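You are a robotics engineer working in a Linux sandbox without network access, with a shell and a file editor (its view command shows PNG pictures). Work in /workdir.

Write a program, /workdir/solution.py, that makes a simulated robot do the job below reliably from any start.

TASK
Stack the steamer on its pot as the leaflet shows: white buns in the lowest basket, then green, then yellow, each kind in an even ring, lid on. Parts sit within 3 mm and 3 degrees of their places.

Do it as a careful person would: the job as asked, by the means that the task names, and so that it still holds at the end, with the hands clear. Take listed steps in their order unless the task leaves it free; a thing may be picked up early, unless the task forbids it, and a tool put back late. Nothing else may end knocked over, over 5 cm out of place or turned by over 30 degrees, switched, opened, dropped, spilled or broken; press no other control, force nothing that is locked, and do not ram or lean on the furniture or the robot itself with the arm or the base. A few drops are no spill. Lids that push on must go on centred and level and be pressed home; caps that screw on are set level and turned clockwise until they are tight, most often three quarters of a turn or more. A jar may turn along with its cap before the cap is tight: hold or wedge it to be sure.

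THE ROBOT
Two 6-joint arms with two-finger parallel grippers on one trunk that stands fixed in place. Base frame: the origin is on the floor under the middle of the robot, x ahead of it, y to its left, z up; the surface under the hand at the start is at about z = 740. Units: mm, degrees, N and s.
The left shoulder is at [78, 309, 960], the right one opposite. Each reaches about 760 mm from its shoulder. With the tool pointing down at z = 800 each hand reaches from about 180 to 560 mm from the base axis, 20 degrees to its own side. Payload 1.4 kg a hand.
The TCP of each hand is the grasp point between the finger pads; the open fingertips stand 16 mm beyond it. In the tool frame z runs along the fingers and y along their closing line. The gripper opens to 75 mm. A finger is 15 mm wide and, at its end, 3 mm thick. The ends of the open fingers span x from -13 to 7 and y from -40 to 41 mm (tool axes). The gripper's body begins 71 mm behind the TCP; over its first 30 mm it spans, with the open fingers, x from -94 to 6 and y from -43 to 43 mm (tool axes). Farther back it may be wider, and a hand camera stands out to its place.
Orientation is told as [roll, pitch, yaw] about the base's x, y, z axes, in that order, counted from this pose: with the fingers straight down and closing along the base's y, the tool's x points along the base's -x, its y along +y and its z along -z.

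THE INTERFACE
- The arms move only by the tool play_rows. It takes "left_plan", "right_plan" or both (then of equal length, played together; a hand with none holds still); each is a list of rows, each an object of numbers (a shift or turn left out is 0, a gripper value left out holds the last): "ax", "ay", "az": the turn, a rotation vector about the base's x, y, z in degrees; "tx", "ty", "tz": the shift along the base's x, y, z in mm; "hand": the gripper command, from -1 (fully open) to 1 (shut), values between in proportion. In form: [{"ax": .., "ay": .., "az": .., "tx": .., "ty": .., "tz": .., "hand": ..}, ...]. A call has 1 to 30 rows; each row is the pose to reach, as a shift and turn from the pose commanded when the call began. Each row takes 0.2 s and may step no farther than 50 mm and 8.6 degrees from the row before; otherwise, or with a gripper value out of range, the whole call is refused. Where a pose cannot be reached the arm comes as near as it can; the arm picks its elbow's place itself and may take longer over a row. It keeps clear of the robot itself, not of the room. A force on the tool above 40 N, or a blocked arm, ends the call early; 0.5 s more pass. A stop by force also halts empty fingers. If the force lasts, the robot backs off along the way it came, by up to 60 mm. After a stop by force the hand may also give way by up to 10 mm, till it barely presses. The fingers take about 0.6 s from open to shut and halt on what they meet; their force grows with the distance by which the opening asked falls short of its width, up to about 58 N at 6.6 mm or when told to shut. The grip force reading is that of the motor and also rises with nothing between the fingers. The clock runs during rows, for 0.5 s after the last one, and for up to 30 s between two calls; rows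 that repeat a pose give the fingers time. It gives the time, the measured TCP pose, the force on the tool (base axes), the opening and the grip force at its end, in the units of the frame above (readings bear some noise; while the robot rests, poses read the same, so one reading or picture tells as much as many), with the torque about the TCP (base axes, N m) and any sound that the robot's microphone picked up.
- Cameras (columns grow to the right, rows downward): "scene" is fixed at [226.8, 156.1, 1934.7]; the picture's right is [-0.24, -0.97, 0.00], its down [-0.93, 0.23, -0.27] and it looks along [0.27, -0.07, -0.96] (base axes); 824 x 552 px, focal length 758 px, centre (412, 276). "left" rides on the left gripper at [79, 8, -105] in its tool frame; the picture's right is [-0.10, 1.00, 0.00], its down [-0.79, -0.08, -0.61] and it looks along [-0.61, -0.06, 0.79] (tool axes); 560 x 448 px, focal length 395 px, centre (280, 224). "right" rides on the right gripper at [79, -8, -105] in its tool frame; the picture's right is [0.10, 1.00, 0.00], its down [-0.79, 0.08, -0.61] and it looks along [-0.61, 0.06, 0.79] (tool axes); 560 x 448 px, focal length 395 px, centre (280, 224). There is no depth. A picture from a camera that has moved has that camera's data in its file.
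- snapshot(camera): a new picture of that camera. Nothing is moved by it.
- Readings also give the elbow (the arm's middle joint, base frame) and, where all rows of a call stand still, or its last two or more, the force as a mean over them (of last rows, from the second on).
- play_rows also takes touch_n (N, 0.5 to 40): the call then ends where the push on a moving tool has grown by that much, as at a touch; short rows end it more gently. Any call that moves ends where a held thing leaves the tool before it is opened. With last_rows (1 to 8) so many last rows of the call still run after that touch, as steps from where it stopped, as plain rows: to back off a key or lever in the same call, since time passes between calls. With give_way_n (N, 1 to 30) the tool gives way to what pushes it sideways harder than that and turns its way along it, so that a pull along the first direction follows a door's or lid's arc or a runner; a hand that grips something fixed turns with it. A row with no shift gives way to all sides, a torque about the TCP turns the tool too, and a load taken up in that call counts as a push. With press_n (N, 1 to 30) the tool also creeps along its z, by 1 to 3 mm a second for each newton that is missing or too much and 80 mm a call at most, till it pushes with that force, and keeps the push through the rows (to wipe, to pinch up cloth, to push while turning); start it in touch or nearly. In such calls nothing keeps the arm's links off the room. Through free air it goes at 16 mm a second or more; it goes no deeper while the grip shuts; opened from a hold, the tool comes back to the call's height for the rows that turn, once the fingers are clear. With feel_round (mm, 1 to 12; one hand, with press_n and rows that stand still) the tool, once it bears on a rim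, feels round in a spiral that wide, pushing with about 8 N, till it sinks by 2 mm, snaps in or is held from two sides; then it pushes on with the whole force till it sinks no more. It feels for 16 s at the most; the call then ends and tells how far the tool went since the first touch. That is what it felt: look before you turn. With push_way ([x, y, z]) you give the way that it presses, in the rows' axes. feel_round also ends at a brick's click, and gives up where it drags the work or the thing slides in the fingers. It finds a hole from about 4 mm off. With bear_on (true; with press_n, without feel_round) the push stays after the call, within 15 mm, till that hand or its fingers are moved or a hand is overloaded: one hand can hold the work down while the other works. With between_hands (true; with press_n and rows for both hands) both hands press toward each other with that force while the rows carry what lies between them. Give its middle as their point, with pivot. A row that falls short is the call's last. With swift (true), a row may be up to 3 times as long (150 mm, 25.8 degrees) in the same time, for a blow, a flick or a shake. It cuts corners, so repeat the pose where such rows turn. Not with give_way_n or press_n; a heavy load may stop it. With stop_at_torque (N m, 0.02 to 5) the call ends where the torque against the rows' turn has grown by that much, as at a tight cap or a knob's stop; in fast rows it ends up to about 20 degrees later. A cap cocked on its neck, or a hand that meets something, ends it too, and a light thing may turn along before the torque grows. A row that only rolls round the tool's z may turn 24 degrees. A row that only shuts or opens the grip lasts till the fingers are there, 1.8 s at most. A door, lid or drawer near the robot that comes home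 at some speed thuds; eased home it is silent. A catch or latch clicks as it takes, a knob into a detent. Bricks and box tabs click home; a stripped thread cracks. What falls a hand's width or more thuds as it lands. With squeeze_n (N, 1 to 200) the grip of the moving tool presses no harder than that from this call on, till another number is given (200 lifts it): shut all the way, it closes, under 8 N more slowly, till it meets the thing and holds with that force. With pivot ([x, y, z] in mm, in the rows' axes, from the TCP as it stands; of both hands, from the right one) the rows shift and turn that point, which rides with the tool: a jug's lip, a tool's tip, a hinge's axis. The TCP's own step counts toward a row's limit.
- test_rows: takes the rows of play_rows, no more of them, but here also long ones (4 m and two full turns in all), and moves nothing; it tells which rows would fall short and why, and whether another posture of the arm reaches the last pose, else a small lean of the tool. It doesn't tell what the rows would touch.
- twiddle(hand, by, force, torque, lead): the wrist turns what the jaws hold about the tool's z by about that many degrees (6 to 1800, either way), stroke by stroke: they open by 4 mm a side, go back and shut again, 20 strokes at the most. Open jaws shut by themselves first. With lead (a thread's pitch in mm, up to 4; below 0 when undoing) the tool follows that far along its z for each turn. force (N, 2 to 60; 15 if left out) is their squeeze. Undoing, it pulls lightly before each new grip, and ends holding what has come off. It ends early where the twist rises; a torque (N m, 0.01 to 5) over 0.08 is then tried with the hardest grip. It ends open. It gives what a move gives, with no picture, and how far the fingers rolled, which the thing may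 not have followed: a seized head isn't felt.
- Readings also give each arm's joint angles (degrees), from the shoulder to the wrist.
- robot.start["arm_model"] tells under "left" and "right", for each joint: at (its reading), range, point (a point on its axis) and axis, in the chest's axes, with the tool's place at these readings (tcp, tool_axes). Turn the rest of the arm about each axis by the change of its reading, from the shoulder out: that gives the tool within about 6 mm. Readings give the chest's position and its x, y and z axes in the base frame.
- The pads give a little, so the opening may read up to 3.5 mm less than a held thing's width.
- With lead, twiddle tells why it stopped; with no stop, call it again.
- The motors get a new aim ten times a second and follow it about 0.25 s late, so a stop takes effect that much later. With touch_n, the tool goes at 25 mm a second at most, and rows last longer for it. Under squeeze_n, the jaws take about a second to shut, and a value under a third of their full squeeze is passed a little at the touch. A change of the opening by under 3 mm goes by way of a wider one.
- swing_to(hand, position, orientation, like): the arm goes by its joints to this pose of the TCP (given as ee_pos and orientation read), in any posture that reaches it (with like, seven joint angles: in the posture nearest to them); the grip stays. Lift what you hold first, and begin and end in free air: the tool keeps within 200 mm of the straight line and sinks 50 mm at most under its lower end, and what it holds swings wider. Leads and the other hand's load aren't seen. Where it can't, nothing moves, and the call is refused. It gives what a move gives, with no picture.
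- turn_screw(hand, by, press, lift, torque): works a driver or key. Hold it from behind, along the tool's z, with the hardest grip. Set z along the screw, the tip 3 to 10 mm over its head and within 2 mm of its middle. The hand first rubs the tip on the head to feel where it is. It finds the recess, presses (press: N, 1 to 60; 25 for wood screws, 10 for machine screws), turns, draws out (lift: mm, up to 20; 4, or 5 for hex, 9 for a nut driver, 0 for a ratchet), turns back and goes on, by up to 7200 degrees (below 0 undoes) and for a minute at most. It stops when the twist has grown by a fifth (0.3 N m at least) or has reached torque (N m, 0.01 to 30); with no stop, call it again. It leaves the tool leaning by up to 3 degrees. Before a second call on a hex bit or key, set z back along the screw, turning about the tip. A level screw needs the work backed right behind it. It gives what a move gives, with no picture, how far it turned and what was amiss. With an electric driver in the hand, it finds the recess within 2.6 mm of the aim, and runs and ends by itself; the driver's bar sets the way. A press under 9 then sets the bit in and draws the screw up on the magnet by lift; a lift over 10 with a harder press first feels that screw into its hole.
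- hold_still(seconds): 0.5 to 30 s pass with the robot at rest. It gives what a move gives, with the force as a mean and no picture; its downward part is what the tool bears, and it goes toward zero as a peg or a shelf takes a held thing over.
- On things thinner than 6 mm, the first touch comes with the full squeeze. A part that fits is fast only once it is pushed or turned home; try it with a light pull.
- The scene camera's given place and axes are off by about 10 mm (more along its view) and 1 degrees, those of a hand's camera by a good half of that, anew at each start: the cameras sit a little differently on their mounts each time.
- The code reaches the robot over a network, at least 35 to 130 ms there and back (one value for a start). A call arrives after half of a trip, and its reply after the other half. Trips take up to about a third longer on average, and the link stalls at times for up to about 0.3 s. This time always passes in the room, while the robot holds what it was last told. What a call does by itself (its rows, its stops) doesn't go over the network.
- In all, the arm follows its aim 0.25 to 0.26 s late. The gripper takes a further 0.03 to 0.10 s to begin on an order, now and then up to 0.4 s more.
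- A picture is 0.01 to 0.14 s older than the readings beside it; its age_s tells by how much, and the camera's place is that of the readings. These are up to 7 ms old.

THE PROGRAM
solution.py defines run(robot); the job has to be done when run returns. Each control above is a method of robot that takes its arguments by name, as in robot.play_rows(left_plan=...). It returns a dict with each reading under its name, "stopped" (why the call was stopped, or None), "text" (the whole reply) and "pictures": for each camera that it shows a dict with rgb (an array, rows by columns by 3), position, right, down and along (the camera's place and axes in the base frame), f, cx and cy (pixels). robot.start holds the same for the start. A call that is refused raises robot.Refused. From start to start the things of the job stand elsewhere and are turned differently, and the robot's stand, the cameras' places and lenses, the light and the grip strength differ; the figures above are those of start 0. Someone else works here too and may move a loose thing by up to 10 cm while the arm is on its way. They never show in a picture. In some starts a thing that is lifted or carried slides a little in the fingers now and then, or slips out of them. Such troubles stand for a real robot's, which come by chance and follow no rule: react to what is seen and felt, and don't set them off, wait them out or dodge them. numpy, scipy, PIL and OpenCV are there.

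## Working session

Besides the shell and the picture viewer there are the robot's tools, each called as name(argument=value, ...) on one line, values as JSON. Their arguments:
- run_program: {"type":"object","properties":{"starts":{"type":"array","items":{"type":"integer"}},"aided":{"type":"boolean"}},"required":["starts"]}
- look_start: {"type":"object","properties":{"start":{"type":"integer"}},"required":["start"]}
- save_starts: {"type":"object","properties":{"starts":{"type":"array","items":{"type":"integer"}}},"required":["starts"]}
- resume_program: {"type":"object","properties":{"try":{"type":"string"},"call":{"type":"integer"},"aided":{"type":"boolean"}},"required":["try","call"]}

Start 0 reads:
t: 0.0
left_ee_pos: [278.0, 437.9, 981.1]
left_orientation: [0.8, 0.0, 0.2]
left_wrist_force: [-0.7, 0.3, -0.3]
left_moment: [0.01, 0.01, 0.01]
left_gripper_width: 75.1
left_gripper_force: 0.1
left_joint angles: [-27.4, 4.9, 0.0, 99.3, 75.5, 90.7, -27.2]
left_elbow: [100.3, 320.0, 1222.4]
right_ee_pos: [302.2, -143.2, 981.9]
right_orientation: [0.5, -0.1, 0.1]
right_wrist_force: [0.6, 0.0, 0.3]
right_moment: [0.03, 0.01, 0.04]
right_gripper_width: 75.1
right_gripper_force: 0.0
right_joint angles: [28.5, 11.5, 0.0, 91.4, 76.7, 89.6, 28.5]
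right_elbow: [125.9, -265.1, 1221.8]
chest position: [-0.1, -0.1, 960.0]
chest axes: [[1.0, 0.0004, 0.0], [-0.0004, 1.0, 0.0], [0.0, 0.0, 1.0]]
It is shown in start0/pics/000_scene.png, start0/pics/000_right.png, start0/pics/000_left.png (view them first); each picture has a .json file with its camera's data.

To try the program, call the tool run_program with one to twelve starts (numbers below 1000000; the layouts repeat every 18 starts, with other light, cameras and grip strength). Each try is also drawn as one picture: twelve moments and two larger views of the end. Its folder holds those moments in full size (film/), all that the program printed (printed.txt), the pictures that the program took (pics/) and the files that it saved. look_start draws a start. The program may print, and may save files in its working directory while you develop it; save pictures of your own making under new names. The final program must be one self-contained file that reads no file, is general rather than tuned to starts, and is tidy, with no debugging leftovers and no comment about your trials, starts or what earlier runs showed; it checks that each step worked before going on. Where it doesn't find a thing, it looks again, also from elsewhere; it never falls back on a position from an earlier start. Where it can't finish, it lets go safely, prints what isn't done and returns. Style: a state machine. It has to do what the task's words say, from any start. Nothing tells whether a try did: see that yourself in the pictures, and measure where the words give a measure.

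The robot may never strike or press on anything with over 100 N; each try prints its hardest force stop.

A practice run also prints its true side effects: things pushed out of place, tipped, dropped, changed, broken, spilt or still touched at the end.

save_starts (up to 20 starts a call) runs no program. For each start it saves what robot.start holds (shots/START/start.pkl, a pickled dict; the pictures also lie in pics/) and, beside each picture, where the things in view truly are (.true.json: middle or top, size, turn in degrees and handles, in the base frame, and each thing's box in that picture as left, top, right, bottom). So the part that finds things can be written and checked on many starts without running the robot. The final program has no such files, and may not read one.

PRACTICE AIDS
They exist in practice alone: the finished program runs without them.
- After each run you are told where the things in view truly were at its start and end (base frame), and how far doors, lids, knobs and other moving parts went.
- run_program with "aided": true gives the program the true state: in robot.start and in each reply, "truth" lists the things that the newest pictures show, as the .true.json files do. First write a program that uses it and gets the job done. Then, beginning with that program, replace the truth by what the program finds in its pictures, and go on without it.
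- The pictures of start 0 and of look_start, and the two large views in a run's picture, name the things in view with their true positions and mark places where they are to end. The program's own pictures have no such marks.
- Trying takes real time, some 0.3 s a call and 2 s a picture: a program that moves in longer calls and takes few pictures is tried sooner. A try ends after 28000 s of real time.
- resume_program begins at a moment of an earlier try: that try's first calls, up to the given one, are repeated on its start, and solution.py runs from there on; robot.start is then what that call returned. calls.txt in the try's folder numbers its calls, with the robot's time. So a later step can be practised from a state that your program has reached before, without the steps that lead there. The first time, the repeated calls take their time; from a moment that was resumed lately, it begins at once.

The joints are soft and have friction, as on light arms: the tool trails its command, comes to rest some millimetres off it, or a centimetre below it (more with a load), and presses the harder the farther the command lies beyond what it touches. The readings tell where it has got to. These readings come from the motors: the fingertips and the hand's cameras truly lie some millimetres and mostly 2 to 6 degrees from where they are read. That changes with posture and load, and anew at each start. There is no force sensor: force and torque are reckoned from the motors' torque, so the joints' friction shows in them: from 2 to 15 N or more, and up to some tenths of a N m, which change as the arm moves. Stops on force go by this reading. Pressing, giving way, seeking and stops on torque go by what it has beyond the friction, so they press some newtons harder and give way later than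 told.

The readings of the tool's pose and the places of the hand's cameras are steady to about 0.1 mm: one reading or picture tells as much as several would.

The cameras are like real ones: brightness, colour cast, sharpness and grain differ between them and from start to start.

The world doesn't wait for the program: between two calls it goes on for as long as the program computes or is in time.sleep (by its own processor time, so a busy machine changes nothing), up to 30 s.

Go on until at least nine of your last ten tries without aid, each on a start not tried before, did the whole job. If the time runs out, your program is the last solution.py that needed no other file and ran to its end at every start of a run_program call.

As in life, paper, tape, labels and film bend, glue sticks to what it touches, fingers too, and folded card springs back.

```bash
cd /workdir; ls -laR . | head -50; cat start0/pics/*.json; nproc; free -g; python3 -c "import cv2, scipy, numpy; print(cv2.__version__, scipy.__version__, numpy.__version__)"; python3 --version
```

```text
.:
total 16
drwxr-xr-x  4 agent agent 4096 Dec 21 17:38 .
drwxr-xr-x 22 root  root  4096 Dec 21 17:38 ..
drwxr-xr-x  2 agent agent 4096 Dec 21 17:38 pics
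drwxr-xr-x  3 agent agent 4096 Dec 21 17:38 start0

./pics:
total 8
drwxr-xr-x 2 agent agent 4096 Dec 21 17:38 .
drwxr-xr-x 4 agent agent 4096 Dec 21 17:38 ..

./start0:
total 12
drwxr-xr-x 3 agent agent 4096 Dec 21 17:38 .
drwxr-xr-x 4 agent agent 4096 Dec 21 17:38 ..
drwxr-xr-x 2 agent agent 4096 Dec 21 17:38 pics

./start0/pics:
total 1296
drwxr-xr-x 2 agent agent   4096 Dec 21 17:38 .
drwxr-xr-x 3 agent agent   4096 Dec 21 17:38 ..
-rw-r--r-- 1 agent agent    195 Jan  1  1970 000_left.json
-rw-r--r-- 1 agent agent 344272 Jan  1  1970 000_left.png
-rw-r--r-- 1 agent agent    196 Jan  1  1970 000_right.json
-rw-r--r-- 1 agent agent 281367 Jan  1  1970 000_right.png
-rw-r--r-- 1 agent agent    195 Jan  1  1970 000_scene.json
-rw-r--r-- 1 agent agent 672907 Jan  1  1970 000_scene.png
{"position": [198.2, 444.0, 1086.5], "right": [0.095, 0.9953, 0.0145], "down": [0.7868, -0.0841, 0.6114], "along": [0.6099, -0.0467, -0.7911], "f": 394.7, "cx": 280.0, "cy": 224.0, "age_s": 0.04}{"position": [221.7, -153.1, 1086.1], "right": [-0.0988, 0.995, 0.0101], "down": [0.7854, 0.0718, 0.6149], "along": [0.6111, 0.0687, -0.7886], "f": 394.7, "cx": 280.0, "cy": 224.0, "age_s": 0.047}{"position": [226.8, 156.1, 1934.7], "right": [-0.2388, -0.9711, 0.0], "down": [-0.9342, 0.2298, -0.273], "along": [0.2651, -0.0652, -0.962], "f": 758.3, "cx": 412.0, "cy": 276.0, "age_s": 0.029}2
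               total        used        free      shared  buff/cache   available
Mem:               3           0           3           0           0           3
Swap:              0           0           0
4.12.0 1.16.1 2.3.5
Python 3.13.15
```

View /workdir/start0/pics/000_scene.png

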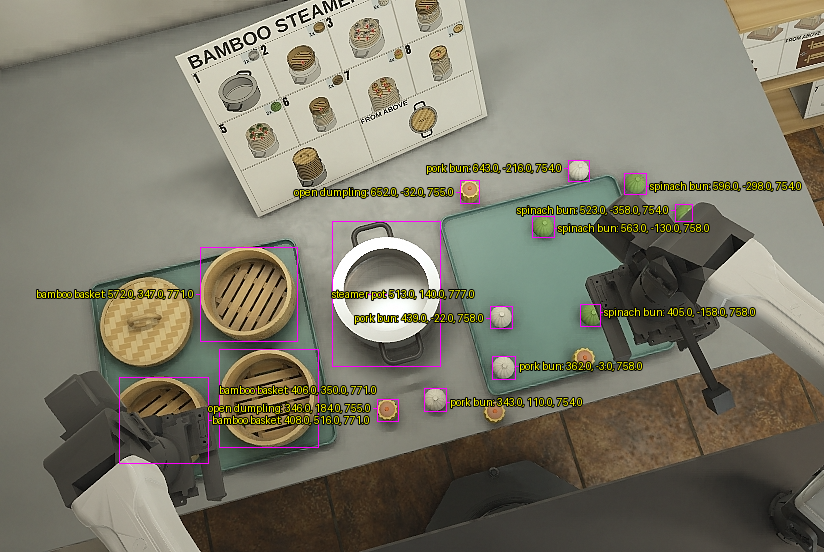

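View /workdir/start0/pics/000_right.png

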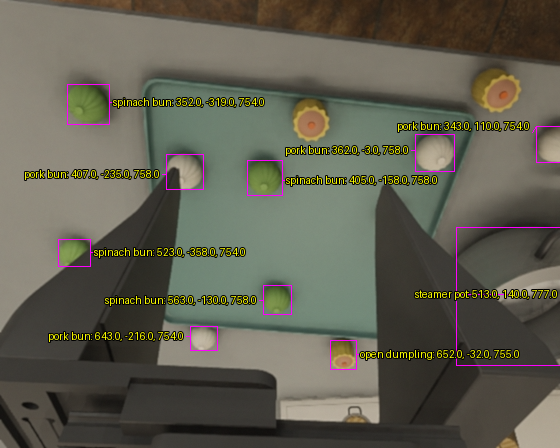

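View /workdir/start0/pics/000_left.png

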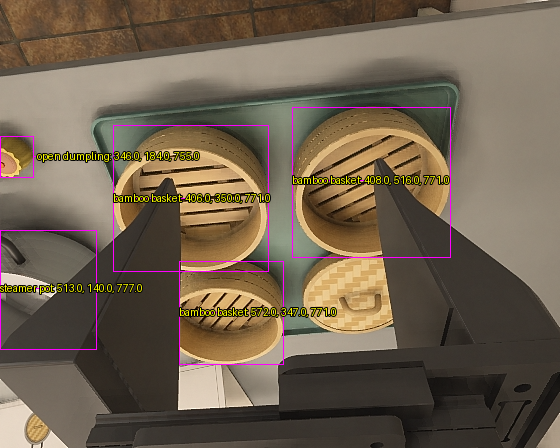

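save_starts(starts=[0,1,2,3,4,5,6,7,8,9,10,11,12,13,14,15,16,17])

```text
shots/0: start.pkl, pics/000_scene.true.json, pics/000_right.true.json, pics/000_left.true.json
shots/1: start.pkl, pics/000_scene.true.json, pics/000_right.true.json, pics/000_left.true.json
shots/2: start.pkl, pics/000_scene.true.json, pics/000_right.true.json, pics/000_left.true.json
shots/3: start.pkl, pics/000_scene.true.json, pics/000_right.true.json, pics/000_left.true.json
shots/4: start.pkl, pics/000_scene.true.json, pics/000_right.true.json, pics/000_left.true.json
shots/5: start.pkl, pics/000_scene.true.json, pics/000_right.true.json, pics/000_left.true.json
shots/6: start.pkl, pics/000_scene.true.json, pics/000_right.true.json, pics/000_left.true.json
shots/7: start.pkl, pics/000_scene.true.json, pics/000_right.true.json, pics/000_left.true.json
shots/8: start.pkl, pics/000_scene.true.json, pics/000_right.true.json, pics/000_left.true.json
shots/9: start.pkl, pics/000_scene.true.json, pics/000_right.true.json, pics/000_left.true.json
shots/10: start.pkl, pics/000_scene.true.json, pics/000_right.true.json, pics/000_left.true.json
shots/11: start.pkl, pics/000_scene.true.json, pics/000_right.true.json, pics/000_left.true.json
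shots/12: start.pkl, pics/000_scene.true.json, pics/000_right.true.json, pics/000_left.true.json
shots/13: start.pkl, pics/000_scene.true.json, pics/000_right.true.json, pics/000_left.true.json
shots/14: start.pkl, pics/000_scene.true.json, pics/000_right.true.json, pics/000_left.true.json
shots/15: start.pkl, pics/000_scene.true.json, pics/000_right.true.json, pics/000_left.true.json
shots/16: start.pkl, pics/000_scene.true.json, pics/000_right.true.json, pics/000_left.true.json
shots/17: start.pkl, pics/000_scene.true.json, pics/000_right.true.json, pics/000_left.true.json
```

```bash
cd /workdir; ls -R shots/0; cat shots/0/pics/000_scene.true.json; echo; python3 -c "
import pickle,pprint
s=pickle.load(open('shots/0/start.pkl','rb'))
for k,v in s.items():
    if k=='pictures':
        for c,p in v.items():
            print(c,{a:(b if a!='rgb' else b.shape) for a,b in p.items()})
    else:
        print(k,':'); pprint.pprint(v,width=200,compact=True)
"
```

```text
shots/0:
pics
start.pkl

shots/0/pics:
000_left.json
000_left.png
000_left.true.json
000_right.json
000_right.png
000_right.true.json
000_scene.json
000_scene.png
000_scene.true.json
{"time_s": 0.0, "things": [{"name": "steamer pot", "centre": [513.0, 140.0, 777.0], "size": [162.0, 231.0, 75.0], "yaw": -90.0, "tilt": 0, "foot_top_z": [740.0, 815.0], "box": [332, 221, 440, 366]}, {"name": "bamboo basket", "centre": [406.0, 350.0, 771.0], "size": [140.0, 140.0, 54.0], "yaw": -91.0, "tilt": 0, "foot_top_z": [744.0, 798.0], "box": [219, 349, 318, 447]}, {"name": "pork bun", "centre": [643.0, -216.0, 754.0], "size": [34.0, 33.0, 29.0], "yaw": -123.0, "tilt": 0, "foot_top_z": [740.0, 769.0], "box": [568, 160, 589, 181]}, {"name": "pork bun", "centre": [343.0, 110.0, 754.0], "size": [34.0, 33.0, 29.0], "yaw": 163.0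, "tilt": 0, "foot_top_z": [740.0, 769.0], "box": [424, 388, 446, 411]}, {"name": "pork bun", "centre": [439.0, -22.0, 758.0], "size": [34.0, 33.0, 29.0], "yaw": 69.0, "tilt": 0, "foot_top_z": [744.0, 773.0], "box": [490, 306, 512, 328]}, {"name": "pork bun", "centre": [407.0, -235.0, 758.0], "size": [34.0, 33.0, 29.0], "yaw": -134.0, "tilt": 0, "foot_top_z": [744.0, 773.0]}, {"name": "pork bun", "centre": [362.0, -3.0, 758.0], "size": [34.0, 33.0, 29.0], "yaw": -137.0, "tilt": 0, "foot_top_z": [744.0, 773.0], "box": [492, 356, 515, 379]}, {"name": "bamboo basket", "centre": [408.0, 516.0, 771.0], "size": [140.0, 140.0, 54.0], "yaw": -66.0, "tilt": 0, "foot_top_z": [744.0, 798.0], "box": [119, 377, 208, 463]}, {"name": "spinach bun", "centre": [352.0, -319.0, 754.0], "size": [34.0, 33.0, 29.0], "yaw": -174.0, "tilt": 0, "foot_top_z": [740.0, 769.0]}, {"name": "spinach bun", "centre": [596.0, -298.0, 754.0], "size": [34.0, 33.0, 29.0], "yaw": -58.0, "tilt": 0, "foot_top_z": [740.0, 769.0], "box": [624, 173, 646, 194]}, {"name": "spinach bun", "centre": [523.0, -358.0, 754.0], "size": [34.0, 33.0, 29.0], "yaw": -78.0, "tilt": 0, "foot_top_z": [740.0, 769.0], "box": [675, 204, 692, 221]}, {"name": "spinach bun", "centre": [405.0, -158.0, 758.0], "size": [34.0, 33.0, 29.0], "yaw": -32.0, "tilt": 0, "foot_top_z": [744.0, 773.0], "box": [580, 304, 600, 326]}, {"name": "spinach bun", "centre": [563.0, -130.0, 758.0], "size": [34.0, 33.0, 29.0], "yaw": 91.0, "tilt": 0, "foot_top_z": [744.0, 773.0], "box": [532, 216, 554, 237]}, {"name": "bamboo basket", "centre": [572.0, 347.0, 771.0], "size": [140.0, 140.0, 54.0], "yaw": -41.0, "tilt": 0, "foot_top_z": [744.0, 798.0], "box": [200, 247, 297, 341]}, {"name": "open dumpling", "centre": [652.0, -32.0, 755.0], "size": [32.0, 31.0, 30.0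], "yaw": 96.0, "tilt": 0, "foot_top_z": [740.0, 770.0], "box": [460, 180, 479, 203]}, {"name": "open dumpling", "centre": [346.0, 184.0, 755.0], "size": [32.0, 31.0, 30.0], "yaw": -29.0, "tilt": 0, "foot_top_z": [740.0, 770.0], "box": [377, 399, 398, 421]}]}
stopped :
None
text :
('t: 0.0\n'
 'left_ee_pos: [278.0, 437.9, 981.1]\n'
 'left_orientation: [0.8, 0.0, 0.2]\n'
 'left_wrist_force: [-0.7, 0.3, -0.3]\n'
 'left_moment: [0.01, 0.01, 0.01]\n'
 'left_gripper_width: 75.1\n'
 'left_gripper_force: 0.1\n'
 'left_joint angles: [-27.4, 4.9, 0.0, 99.3, 75.5, 90.7, -27.2]\n'
 'left_elbow: [100.3, 320.0, 1222.4]\n'
 'right_ee_pos: [302.2, -143.2, 981.9]\n'
 'right_orientation: [0.5, -0.1, 0.1]\n'
 'right_wrist_force: [0.6, 0.0, 0.3]\n'
 'right_moment: [0.03, 0.01, 0.04]\n'
 'right_gripper_width: 75.1\n'
 'right_gripper_force: 0.0\n'
 'right_joint angles: [28.5, 11.5, 0.0, 91.4, 76.7, 89.6, 28.5]\n'
 'right_elbow: [125.9, -265.1, 1221.8]\n'
 'chest position: [-0.1, -0.1, 960.0]\n'
 'chest axes: [[1.0, 0.0004, 0.0], [-0.0004, 1.0, 0.0], [0.0, 0.0, 1.0]]')
t :
0.0
left_ee_pos :
[278.0, 437.9, 981.1]
left_orientation :
[0.8, 0.0, 0.2]
left_wrist_force :
[-0.7, 0.3, -0.3]
left_moment :
[0.01, 0.01, 0.01]
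left_gripper_width :
75.1
left_gripper_force :
0.1
left_joint angles :
[-27.4, 4.9, 0.0, 99.3, 75.5, 90.7, -27.2]
left_elbow :
[100.3, 320.0, 1222.4]
right_ee_pos :
[302.2, -143.2, 981.9]
right_orientation :
[0.5, -0.1, 0.1]
right_wrist_force :
[0.6, 0.0, 0.3]
right_moment :
[0.03, 0.01, 0.04]
right_gripper_width :
75.1
right_gripper_force :
0.0
right_joint angles :
[28.5, 11.5, 0.0, 91.4, 76.7, 89.6, 28.5]
right_elbow :
[125.9, -265.1, 1221.8]
chest position :
[-0.1, -0.1, 960.0]
chest axes :
[[1.0, 0.0004, 0.0], [-0.0004, 1.0, 0.0], [0.0, 0.0, 1.0]]
scene {'position': array([ 226.8,  156.1, 1934.7]), 'right': array([-0.2388, -0.9711,  0.    ]), 'down': array([-0.9342,  0.2298, -0.273 ]), 'along': array([ 0.2651, -0.0652, -0.962 ]), 'f': 758.3, 'cx': 412.0, 'cy': 276.0, 'age_s': 0.029, 'rgb': (552, 824, 3)}
right {'position': array([ 221.7, -153.1, 1086.1]), 'right': array([-0.0988,  0.995 ,  0.0101]), 'down': array([0.7854, 0.0718, 0.6149]), 'along': array([ 0.6111,  0.0687, -0.7886]), 'f': 394.7, 'cx': 280.0, 'cy': 224.0, 'age_s': 0.047, 'rgb': (448, 560, 3)}
left {'position': array([ 198.2,  444. , 1086.5]), 'right': array([0.095 , 0.9953, 0.0145]), 'down': array([ 0.7868, -0.0841,  0.6114]), 'along': array([ 0.6099, -0.0467, -0.7911]), 'f': 394.7, 'cx': 280.0, 'cy': 224.0, 'age_s': 0.04, 'rgb': (448, 560, 3)}
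arm_model :
{'left': {'at': [-27.36, 4.88, 0.0, 99.26, 75.49, 90.69, -27.22],
          'axis': [[0.0, 0.0, -1.0], [-0.4596, 0.8881, 0.0], [0.0, 0.0, 0.0], [-0.4596, 0.8881, 0.0], [-0.4596, 0.8881, 0.0], [0.8881, 0.4596, 0.0065], [-0.0002, -0.0136, 0.9999]],
          'point': [[60.0, 300.0, -40.9], [77.8, 309.2, 0.0], [77.8, 309.2, 0.0], [97.7, 319.5, 263.0], [321.7, 435.4, 261.4], [357.2, 453.8, 187.6], [322.2, 436.1, 152.1]],
          'range': [[-148.0, 173.0], [-88.0, 118.0], [0.0, 0.0], [2.0, 175.0], [-88.0, 88.0], [2.0, 178.0], [-118.0, 118.0]],
          'slides': [False, False, False, False, False, False, False],
          'tcp': [278.2, 437.8, 21.1],
          'tool_axes': [[-1.0, -0.0025, -0.0003], [-0.0025, 0.9999, 0.0136], [0.0002, 0.0136, -0.9999]]},
 'right': {'at': [28.54, 11.48, 0.0, 91.45, 76.72, 89.6, 28.46],
           'axis': [[0.0, 0.0, 1.0], [-0.4777, 0.8785, 0.0], [0.0, 0.0, 0.0], [-0.4777, 0.8785, 0.0], [-0.4777, 0.8785, 0.0], [-0.8785, -0.4777, -0.0062], [0.0021, 0.0091, -1.0]],
           'point': [[60.0, -300.0, -40.9], [77.6, -290.4, 0.0], [77.6, -290.4, 0.0], [123.7, -265.3, 258.7], [345.3, -144.8, 262.4], [380.4, -125.8, 188.6], [345.8, -144.3, 153.1]],
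           'range': [[-148.0, 173.0], [-88.0, 118.0], [0.0, 0.0], [2.0, 175.0], [-88.0, 88.0], [2.0, 178.0], [-118.0, 118.0]],
           'slides': [False, False, False, False, False, False, False],
           'tcp': [302.1, -143.2, 22.0],
           'tool_axes': [[-1.0, -0.0014, -0.0021], [-0.0014, 1.0, 0.0091], [0.0021, 0.0091, -1.0]]}}
```

View /workdir/shots/0/pics/000_scene.png

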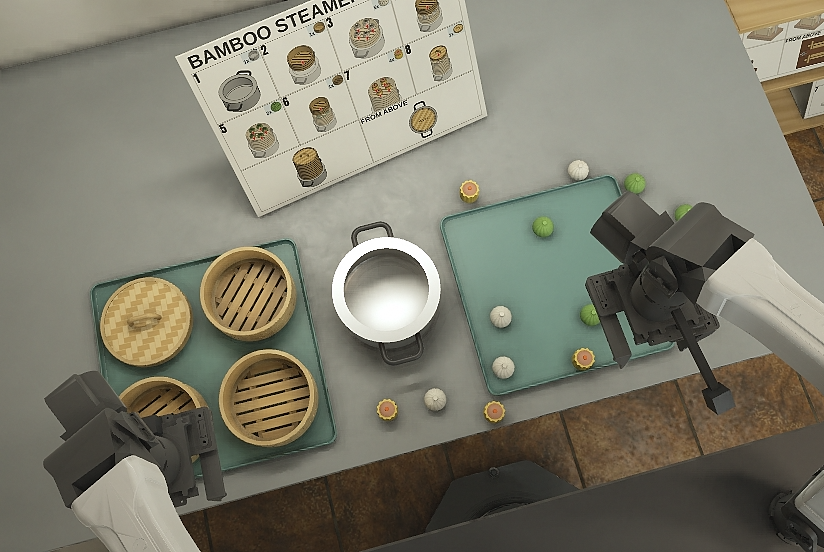

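```bash
cd /workdir; mkdir -p dev; python3 -c "
from PIL import Image
import numpy as np
ims=[Image.open(f'shots/{i}/pics/000_scene.png') for i in range(18)]
for k in range(3):
    W=Image.new('RGB',(824*2,552*3))
    for j in range(6):
        W.paste(ims[k*6+j],((j%2)*824,(j//2)*552))
    W.save(f'dev/all{k}.png')
ims[0].crop((170,0,500,220)).resize((1650,1100),Image.LANCZOS).save('dev/leaf0.png')
"
python3 -c "
import json,collections
for i in range(18):
    th={}
    for c in ['scene','left','right']:
        for t in json.load(open(f'shots/{i}/pics/000_{c}.true.json'))['things']:
            th[(t['name'],tuple(t['centre']))]=t
    print(i,dict(collections.Counter(k[0] for k in th)))
    for k,t in th.items():
        if 'bun' not in k[0] and 'dump' not in k[0]: print('    ',{a:b for a,b in t.items() if a!='box'})
"
```

```text
0 {'steamer pot': 1, 'bamboo basket': 3, 'pork bun': 5, 'spinach bun': 5, 'open dumpling': 2}
     {'name': 'steamer pot', 'centre': [513.0, 140.0, 777.0], 'size': [162.0, 231.0, 75.0], 'yaw': -90.0, 'tilt': 0, 'foot_top_z': [740.0, 815.0]}
     {'name': 'bamboo basket', 'centre': [406.0, 350.0, 771.0], 'size': [140.0, 140.0, 54.0], 'yaw': -91.0, 'tilt': 0, 'foot_top_z': [744.0, 798.0]}
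     {'name': 'bamboo basket', 'centre': [408.0, 516.0, 771.0], 'size': [140.0, 140.0, 54.0], 'yaw': -66.0, 'tilt': 0, 'foot_top_z': [744.0, 798.0]}
     {'name': 'bamboo basket', 'centre': [572.0, 347.0, 771.0], 'size': [140.0, 140.0, 54.0], 'yaw': -41.0, 'tilt': 0, 'foot_top_z': [744.0, 798.0]}
1 {'steamer pot': 1, 'bamboo basket': 3, 'pork bun': 3, 'spinach bun': 4, 'open dumpling': 3, 'bamboo lid': 1, 'parts tray': 1}
     {'name': 'steamer pot', 'centre': [384.0, 192.0, 777.0], 'size': [162.0, 231.0, 75.0], 'yaw': 90.0, 'tilt': 0, 'foot_top_z': [740.0, 815.0]}
     {'name': 'bamboo basket', 'centre': [307.0, 395.0, 771.0], 'size': [140.0, 140.0, 54.0], 'yaw': -91.0, 'tilt': 0, 'foot_top_z': [744.0, 798.0]}
     {'name': 'bamboo basket', 'centre': [308.0, 561.0, 771.0], 'size': [140.0, 140.0, 54.0], 'yaw': -66.0, 'tilt': 0, 'foot_top_z': [744.0, 798.0]}
     {'name': 'bamboo basket', 'centre': [473.0, 393.0, 771.0], 'size': [140.0, 140.0, 54.0], 'yaw': -41.0, 'tilt': 0, 'foot_top_z': [744.0, 798.0]}
     {'name': 'bamboo lid', 'centre': [474.0, 559.0, 770.0], 'size': [140.0, 140.0, 51.0], 'yaw': -91.0, 'tilt': 0, 'foot_top_z': [744.0, 795.0]}
     {'name': 'parts tray', 'centre': [373.0, -71.0, 746.0], 'size': [300.0, 300.0, 12.0], 'yaw': -90.0, 'tilt': 0, 'foot_top_z': [740.0, 752.0]}
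2 {'steamer pot': 1, 'bamboo basket': 3, 'pork bun': 5, 'spinach bun': 5, 'open dumpling': 2}
     {'name': 'steamer pot', 'centre': [474.0, 233.0, 777.0], 'size': [162.0, 231.0, 75.0], 'yaw': -92.0, 'tilt': 0, 'foot_top_z': [740.0, 815.0]}
     {'name': 'bamboo basket', 'centre': [343.0, 432.0, 771.0], 'size': [140.0, 140.0, 54.0], 'yaw': -89.0, 'tilt': 0, 'foot_top_z': [744.0, 798.0]}
     {'name': 'bamboo basket', 'centre': [341.0, 598.0, 771.0], 'size': [140.0, 140.0, 54.0], 'yaw': -64.0, 'tilt': 0, 'foot_top_z': [744.0, 798.0]}
     {'name': 'bamboo basket', 'centre': [509.0, 434.0, 771.0], 'size': [140.0, 140.0, 54.0], 'yaw': -39.0, 'tilt': 0, 'foot_top_z': [744.0, 798.0]}
3 {'steamer pot': 1, 'bamboo basket': 3, 'pork bun': 5, 'spinach bun': 5, 'open dumpling': 2}
     {'name': 'steamer pot', 'centre': [463.0, 90.0, 777.0], 'size': [162.0, 231.0, 75.0], 'yaw': -90.0, 'tilt': 0, 'foot_top_z': [740.0, 815.0]}
     {'name': 'bamboo basket', 'centre': [346.0, 301.0, 771.0], 'size': [140.0, 140.0, 54.0], 'yaw': -87.0, 'tilt': 0, 'foot_top_z': [744.0, 798.0]}
     {'name': 'bamboo basket', 'centre': [337.0, 467.0, 771.0], 'size': [140.0, 140.0, 54.0], 'yaw': -62.0, 'tilt': 0, 'foot_top_z': [744.0, 798.0]}
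     {'name': 'bamboo basket', 'centre': [512.0, 310.0, 771.0], 'size': [140.0, 140.0, 54.0], 'yaw': -37.0, 'tilt': 0, 'foot_top_z': [744.0, 798.0]}
4 {'steamer pot': 1, 'bamboo basket': 3, 'pork bun': 5, 'spinach bun': 5, 'open dumpling': 2}
     {'name': 'steamer pot', 'centre': [430.0, 28.0, 777.0], 'size': [162.0, 231.0, 75.0], 'yaw': -90.0, 'tilt': 0, 'foot_top_z': [740.0, 815.0]}
     {'name': 'bamboo basket', 'centre': [285.0, 257.0, 771.0], 'size': [140.0, 140.0, 54.0], 'yaw': -95.0, 'tilt': 0, 'foot_top_z': [744.0, 798.0]}
     {'name': 'bamboo basket', 'centre': [298.0, 422.0, 771.0], 'size': [140.0, 140.0, 54.0], 'yaw': -70.0, 'tilt': 0, 'foot_top_z': [744.0, 798.0]}
     {'name': 'bamboo basket', 'centre': [451.0, 244.0, 771.0], 'size': [140.0, 140.0, 54.0], 'yaw': -45.0, 'tilt': 0, 'foot_top_z': [744.0, 798.0]}
5 {'steamer pot': 1, 'bamboo basket': 3, 'pork bun': 5, 'spinach bun': 5, 'open dumpling': 2}
     {'name': 'steamer pot', 'centre': [483.0, 32.0, 777.0], 'size': [162.0, 231.0, 75.0], 'yaw': -91.0, 'tilt': 0, 'foot_top_z': [740.0, 815.0]}
     {'name': 'bamboo basket', 'centre': [406.0, 223.0, 771.0], 'size': [140.0, 140.0, 54.0], 'yaw': -85.0, 'tilt': 0, 'foot_top_z': [744.0, 798.0]}
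     {'name': 'bamboo basket', 'centre': [391.0, 388.0, 771.0], 'size': [140.0, 140.0, 54.0], 'yaw': -60.0, 'tilt': 0, 'foot_top_z': [744.0, 798.0]}
     {'name': 'bamboo basket', 'centre': [571.0, 237.0, 771.0], 'size': [140.0, 140.0, 54.0], 'yaw': -35.0, 'tilt': 0, 'foot_top_z': [744.0, 798.0]}
6 {'steamer pot': 1, 'bamboo basket': 3, 'pork bun': 5, 'spinach bun': 5, 'open dumpling': 2}
     {'name': 'steamer pot', 'centre': [513.0, 240.0, 777.0], 'size': [162.0, 231.0, 75.0], 'yaw': -90.0, 'tilt': 0, 'foot_top_z': [740.0, 815.0]}
     {'name': 'bamboo basket', 'centre': [395.0, 458.0, 771.0], 'size': [140.0, 140.0, 54.0], 'yaw': -92.0, 'tilt': 0, 'foot_top_z': [744.0, 798.0]}
     {'name': 'bamboo basket', 'centre': [400.0, 624.0, 771.0], 'size': [140.0, 140.0, 54.0], 'yaw': -67.0, 'tilt': 0, 'foot_top_z': [744.0, 798.0]}
     {'name': 'bamboo basket', 'centre': [561.0, 453.0, 771.0], 'size': [140.0, 140.0, 54.0], 'yaw': -42.0, 'tilt': 0, 'foot_top_z': [744.0, 798.0]}
7 {'steamer pot': 1, 'bamboo basket': 3, 'pork bun': 5, 'spinach bun': 5, 'open dumpling': 2}
     {'name': 'steamer pot', 'centre': [553.0, 183.0, 777.0], 'size': [162.0, 231.0, 75.0], 'yaw': -88.0, 'tilt': 0, 'foot_top_z': [740.0, 815.0]}
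     {'name': 'bamboo basket', 'centre': [457.0, 385.0, 771.0], 'size': [140.0, 140.0, 54.0], 'yaw': -90.0, 'tilt': 0, 'foot_top_z': [744.0, 798.0]}
     {'name': 'bamboo basket', 'centre': [457.0, 551.0, 771.0], 'size': [140.0, 140.0, 54.0], 'yaw': -65.0, 'tilt': 0, 'foot_top_z': [744.0, 798.0]}
     {'name': 'bamboo basket', 'centre': [623.0, 385.0, 771.0], 'size': [140.0, 140.0, 54.0], 'yaw': -40.0, 'tilt': 0, 'foot_top_z': [744.0, 798.0]}
8 {'steamer pot': 1, 'bamboo basket': 3, 'pork bun': 5, 'spinach bun': 5, 'open dumpling': 2}
     {'name': 'steamer pot', 'centre': [398.0, 232.0, 777.0], 'size': [162.0, 231.0, 75.0], 'yaw': -89.0, 'tilt': 0, 'foot_top_z': [740.0, 815.0]}
     {'name': 'bamboo basket', 'centre': [294.0, 448.0, 771.0], 'size': [140.0, 140.0, 54.0], 'yaw': -88.0, 'tilt': 0, 'foot_top_z': [744.0, 798.0]}
     {'name': 'bamboo basket', 'centre': [288.0, 614.0, 771.0], 'size': [140.0, 140.0, 54.0], 'yaw': -63.0, 'tilt': 0, 'foot_top_z': [744.0, 798.0]}
     {'name': 'bamboo basket', 'centre': [460.0, 454.0, 771.0], 'size': [140.0, 140.0, 54.0], 'yaw': -38.0, 'tilt': 0, 'foot_top_z': [744.0, 798.0]}
9 {'steamer pot': 1, 'bamboo basket': 3, 'pork bun': 5, 'spinach bun': 5, 'open dumpling': 2}
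     {'name': 'steamer pot', 'centre': [463.0, 140.0, 777.0], 'size': [162.0, 231.0, 75.0], 'yaw': -90.0, 'tilt': 0, 'foot_top_z': [740.0, 815.0]}
     {'name': 'bamboo basket', 'centre': [336.0, 353.0, 771.0], 'size': [140.0, 140.0, 54.0], 'yaw': -91.0, 'tilt': 0, 'foot_top_z': [744.0, 798.0]}
     {'name': 'bamboo basket', 'centre': [321.0, 510.0, 771.0], 'size': [140.0, 140.0, 54.0], 'yaw': -1.0, 'tilt': 0, 'foot_top_z': [744.0, 799.0]}
     {'name': 'bamboo basket', 'centre': [502.0, 350.0, 771.0], 'size': [140.0, 140.0, 54.0], 'yaw': -41.0, 'tilt': 0, 'foot_top_z': [744.0, 798.0]}
10 {'steamer pot': 1, 'bamboo basket': 3, 'pork bun': 5, 'spinach bun': 5, 'open dumpling': 2}
     {'name': 'steamer pot', 'centre': [513.0, 190.0, 777.0], 'size': [162.0, 231.0, 75.0], 'yaw': -90.0, 'tilt': 0, 'foot_top_z': [740.0, 815.0]}
     {'name': 'bamboo basket', 'centre': [391.0, 408.0, 771.0], 'size': [140.0, 140.0, 54.0], 'yaw': -93.0, 'tilt': 0, 'foot_top_z': [744.0, 798.0]}
     {'name': 'bamboo basket', 'centre': [401.0, 574.0, 771.0], 'size': [140.0, 140.0, 54.0], 'yaw': -68.0, 'tilt': 0, 'foot_top_z': [744.0, 798.0]}
     {'name': 'bamboo basket', 'centre': [557.0, 399.0, 771.0], 'size': [140.0, 140.0, 54.0], 'yaw': -43.0, 'tilt': 0, 'foot_top_z': [744.0, 798.0]}
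11 {'steamer pot': 1, 'bamboo basket': 3, 'pork bun': 5, 'spinach bun': 5, 'open dumpling': 2}
     {'name': 'steamer pot', 'centre': [463.0, 190.0, 777.0], 'size': [162.0, 231.0, 75.0], 'yaw': -90.0, 'tilt': 0, 'foot_top_z': [740.0, 815.0]}
     {'name': 'bamboo basket', 'centre': [357.0, 385.0, 771.0], 'size': [140.0, 140.0, 54.0], 'yaw': -90.0, 'tilt': 0, 'foot_top_z': [744.0, 798.0]}
     {'name': 'bamboo basket', 'centre': [357.0, 551.0, 771.0], 'size': [140.0, 140.0, 54.0], 'yaw': -65.0, 'tilt': 0, 'foot_top_z': [744.0, 798.0]}
     {'name': 'bamboo basket', 'centre': [523.0, 385.0, 771.0], 'size': [140.0, 140.0, 54.0], 'yaw': -40.0, 'tilt': 0, 'foot_top_z': [744.0, 798.0]}
12 {'steamer pot': 1, 'bamboo basket': 3, 'pork bun': 5, 'spinach bun': 5, 'open dumpling': 2}
     {'name': 'steamer pot', 'centre': [513.0, 90.0, 777.0], 'size': [162.0, 231.0, 75.0], 'yaw': -90.0, 'tilt': 0, 'foot_top_z': [740.0, 815.0]}
     {'name': 'bamboo basket', 'centre': [406.0, 293.0, 771.0], 'size': [140.0, 140.0, 54.0], 'yaw': -87.0, 'tilt': 0, 'foot_top_z': [744.0, 798.0]}
     {'name': 'bamboo basket', 'centre': [398.0, 459.0, 771.0], 'size': [140.0, 140.0, 54.0], 'yaw': -62.0, 'tilt': 0, 'foot_top_z': [744.0, 798.0]}
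     {'name': 'bamboo basket', 'centre': [572.0, 301.0, 771.0], 'size': [140.0, 140.0, 54.0], 'yaw': -37.0, 'tilt': 0, 'foot_top_z': [744.0, 798.0]}
13 {'steamer pot': 1, 'bamboo basket': 3, 'pork bun': 5, 'spinach bun': 5, 'open dumpling': 2}
     {'name': 'steamer pot', 'centre': [463.0, 240.0, 777.0], 'size': [162.0, 231.0, 75.0], 'yaw': -90.0, 'tilt': 0, 'foot_top_z': [740.0, 815.0]}
     {'name': 'bamboo basket', 'centre': [341.0, 457.0, 771.0], 'size': [140.0, 140.0, 54.0], 'yaw': -95.0, 'tilt': 0, 'foot_top_z': [744.0, 798.0]}
     {'name': 'bamboo basket', 'centre': [357.0, 623.0, 771.0], 'size': [140.0, 140.0, 54.0], 'yaw': -70.0, 'tilt': 0, 'foot_top_z': [744.0, 798.0]}
     {'name': 'bamboo basket', 'centre': [506.0, 442.0, 771.0], 'size': [140.0, 140.0, 54.0], 'yaw': -45.0, 'tilt': 0, 'foot_top_z': [744.0, 798.0]}
14 {'steamer pot': 1, 'bamboo basket': 3, 'pork bun': 5, 'spinach bun': 5, 'open dumpling': 2}
     {'name': 'steamer pot', 'centre': [487.0, 82.0, 777.0], 'size': [162.0, 231.0, 75.0], 'yaw': -89.0, 'tilt': 0, 'foot_top_z': [740.0, 815.0]}
     {'name': 'bamboo basket', 'centre': [350.0, 288.0, 771.0], 'size': [140.0, 140.0, 54.0], 'yaw': -91.0, 'tilt': 0, 'foot_top_z': [744.0, 798.0]}
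     {'name': 'bamboo basket', 'centre': [353.0, 454.0, 771.0], 'size': [140.0, 140.0, 54.0], 'yaw': -66.0, 'tilt': 0, 'foot_top_z': [744.0, 798.0]}
     {'name': 'bamboo basket', 'centre': [516.0, 285.0, 771.0], 'size': [140.0, 140.0, 54.0], 'yaw': -41.0, 'tilt': 0, 'foot_top_z': [744.0, 798.0]}
15 {'steamer pot': 1, 'bamboo basket': 3, 'pork bun': 5, 'spinach bun': 5, 'open dumpling': 2}
     {'name': 'steamer pot', 'centre': [513.0, 190.0, 777.0], 'size': [162.0, 231.0, 75.0], 'yaw': -90.0, 'tilt': 0, 'foot_top_z': [740.0, 815.0]}
     {'name': 'bamboo basket', 'centre': [395.0, 402.0, 771.0], 'size': [140.0, 140.0, 54.0], 'yaw': -89.0, 'tilt': 0, 'foot_top_z': [744.0, 798.0]}
     {'name': 'bamboo basket', 'centre': [392.0, 568.0, 771.0], 'size': [140.0, 140.0, 54.0], 'yaw': -64.0, 'tilt': 0, 'foot_top_z': [744.0, 798.0]}
     {'name': 'bamboo basket', 'centre': [561.0, 405.0, 771.0], 'size': [140.0, 140.0, 54.0], 'yaw': -39.0, 'tilt': 0, 'foot_top_z': [744.0, 798.0]}
16 {'steamer pot': 1, 'bamboo basket': 3, 'pork bun': 5, 'spinach bun': 5, 'open dumpling': 2}
     {'name': 'steamer pot', 'centre': [513.0, 90.0, 777.0], 'size': [162.0, 231.0, 75.0], 'yaw': -90.0, 'tilt': 0, 'foot_top_z': [740.0, 815.0]}
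     {'name': 'bamboo basket', 'centre': [384.0, 291.0, 771.0], 'size': [140.0, 140.0, 54.0], 'yaw': -89.0, 'tilt': 0, 'foot_top_z': [744.0, 798.0]}
     {'name': 'bamboo basket', 'centre': [383.0, 457.0, 771.0], 'size': [140.0, 140.0, 54.0], 'yaw': -64.0, 'tilt': 0, 'foot_top_z': [744.0, 798.0]}
     {'name': 'bamboo basket', 'centre': [550.0, 292.0, 771.0], 'size': [140.0, 140.0, 54.0], 'yaw': -39.0, 'tilt': 0, 'foot_top_z': [744.0, 798.0]}
17 {'steamer pot': 1, 'bamboo basket': 3, 'pork bun': 5, 'spinach bun': 5, 'open dumpling': 2}
     {'name': 'steamer pot', 'centre': [463.0, 240.0, 777.0], 'size': [162.0, 231.0, 75.0], 'yaw': -90.0, 'tilt': 0, 'foot_top_z': [740.0, 815.0]}
     {'name': 'bamboo basket', 'centre': [349.0, 466.0, 771.0], 'size': [140.0, 140.0, 54.0], 'yaw': -95.0, 'tilt': 0, 'foot_top_z': [744.0, 798.0]}
     {'name': 'bamboo basket', 'centre': [363.0, 632.0, 771.0], 'size': [140.0, 140.0, 54.0], 'yaw': -70.0, 'tilt': 0, 'foot_top_z': [744.0, 798.0]}
     {'name': 'bamboo basket', 'centre': [515.0, 453.0, 771.0], 'size': [140.0, 140.0, 54.0], 'yaw': -45.0, 'tilt': 0, 'foot_top_z': [744.0, 798.0]}
```

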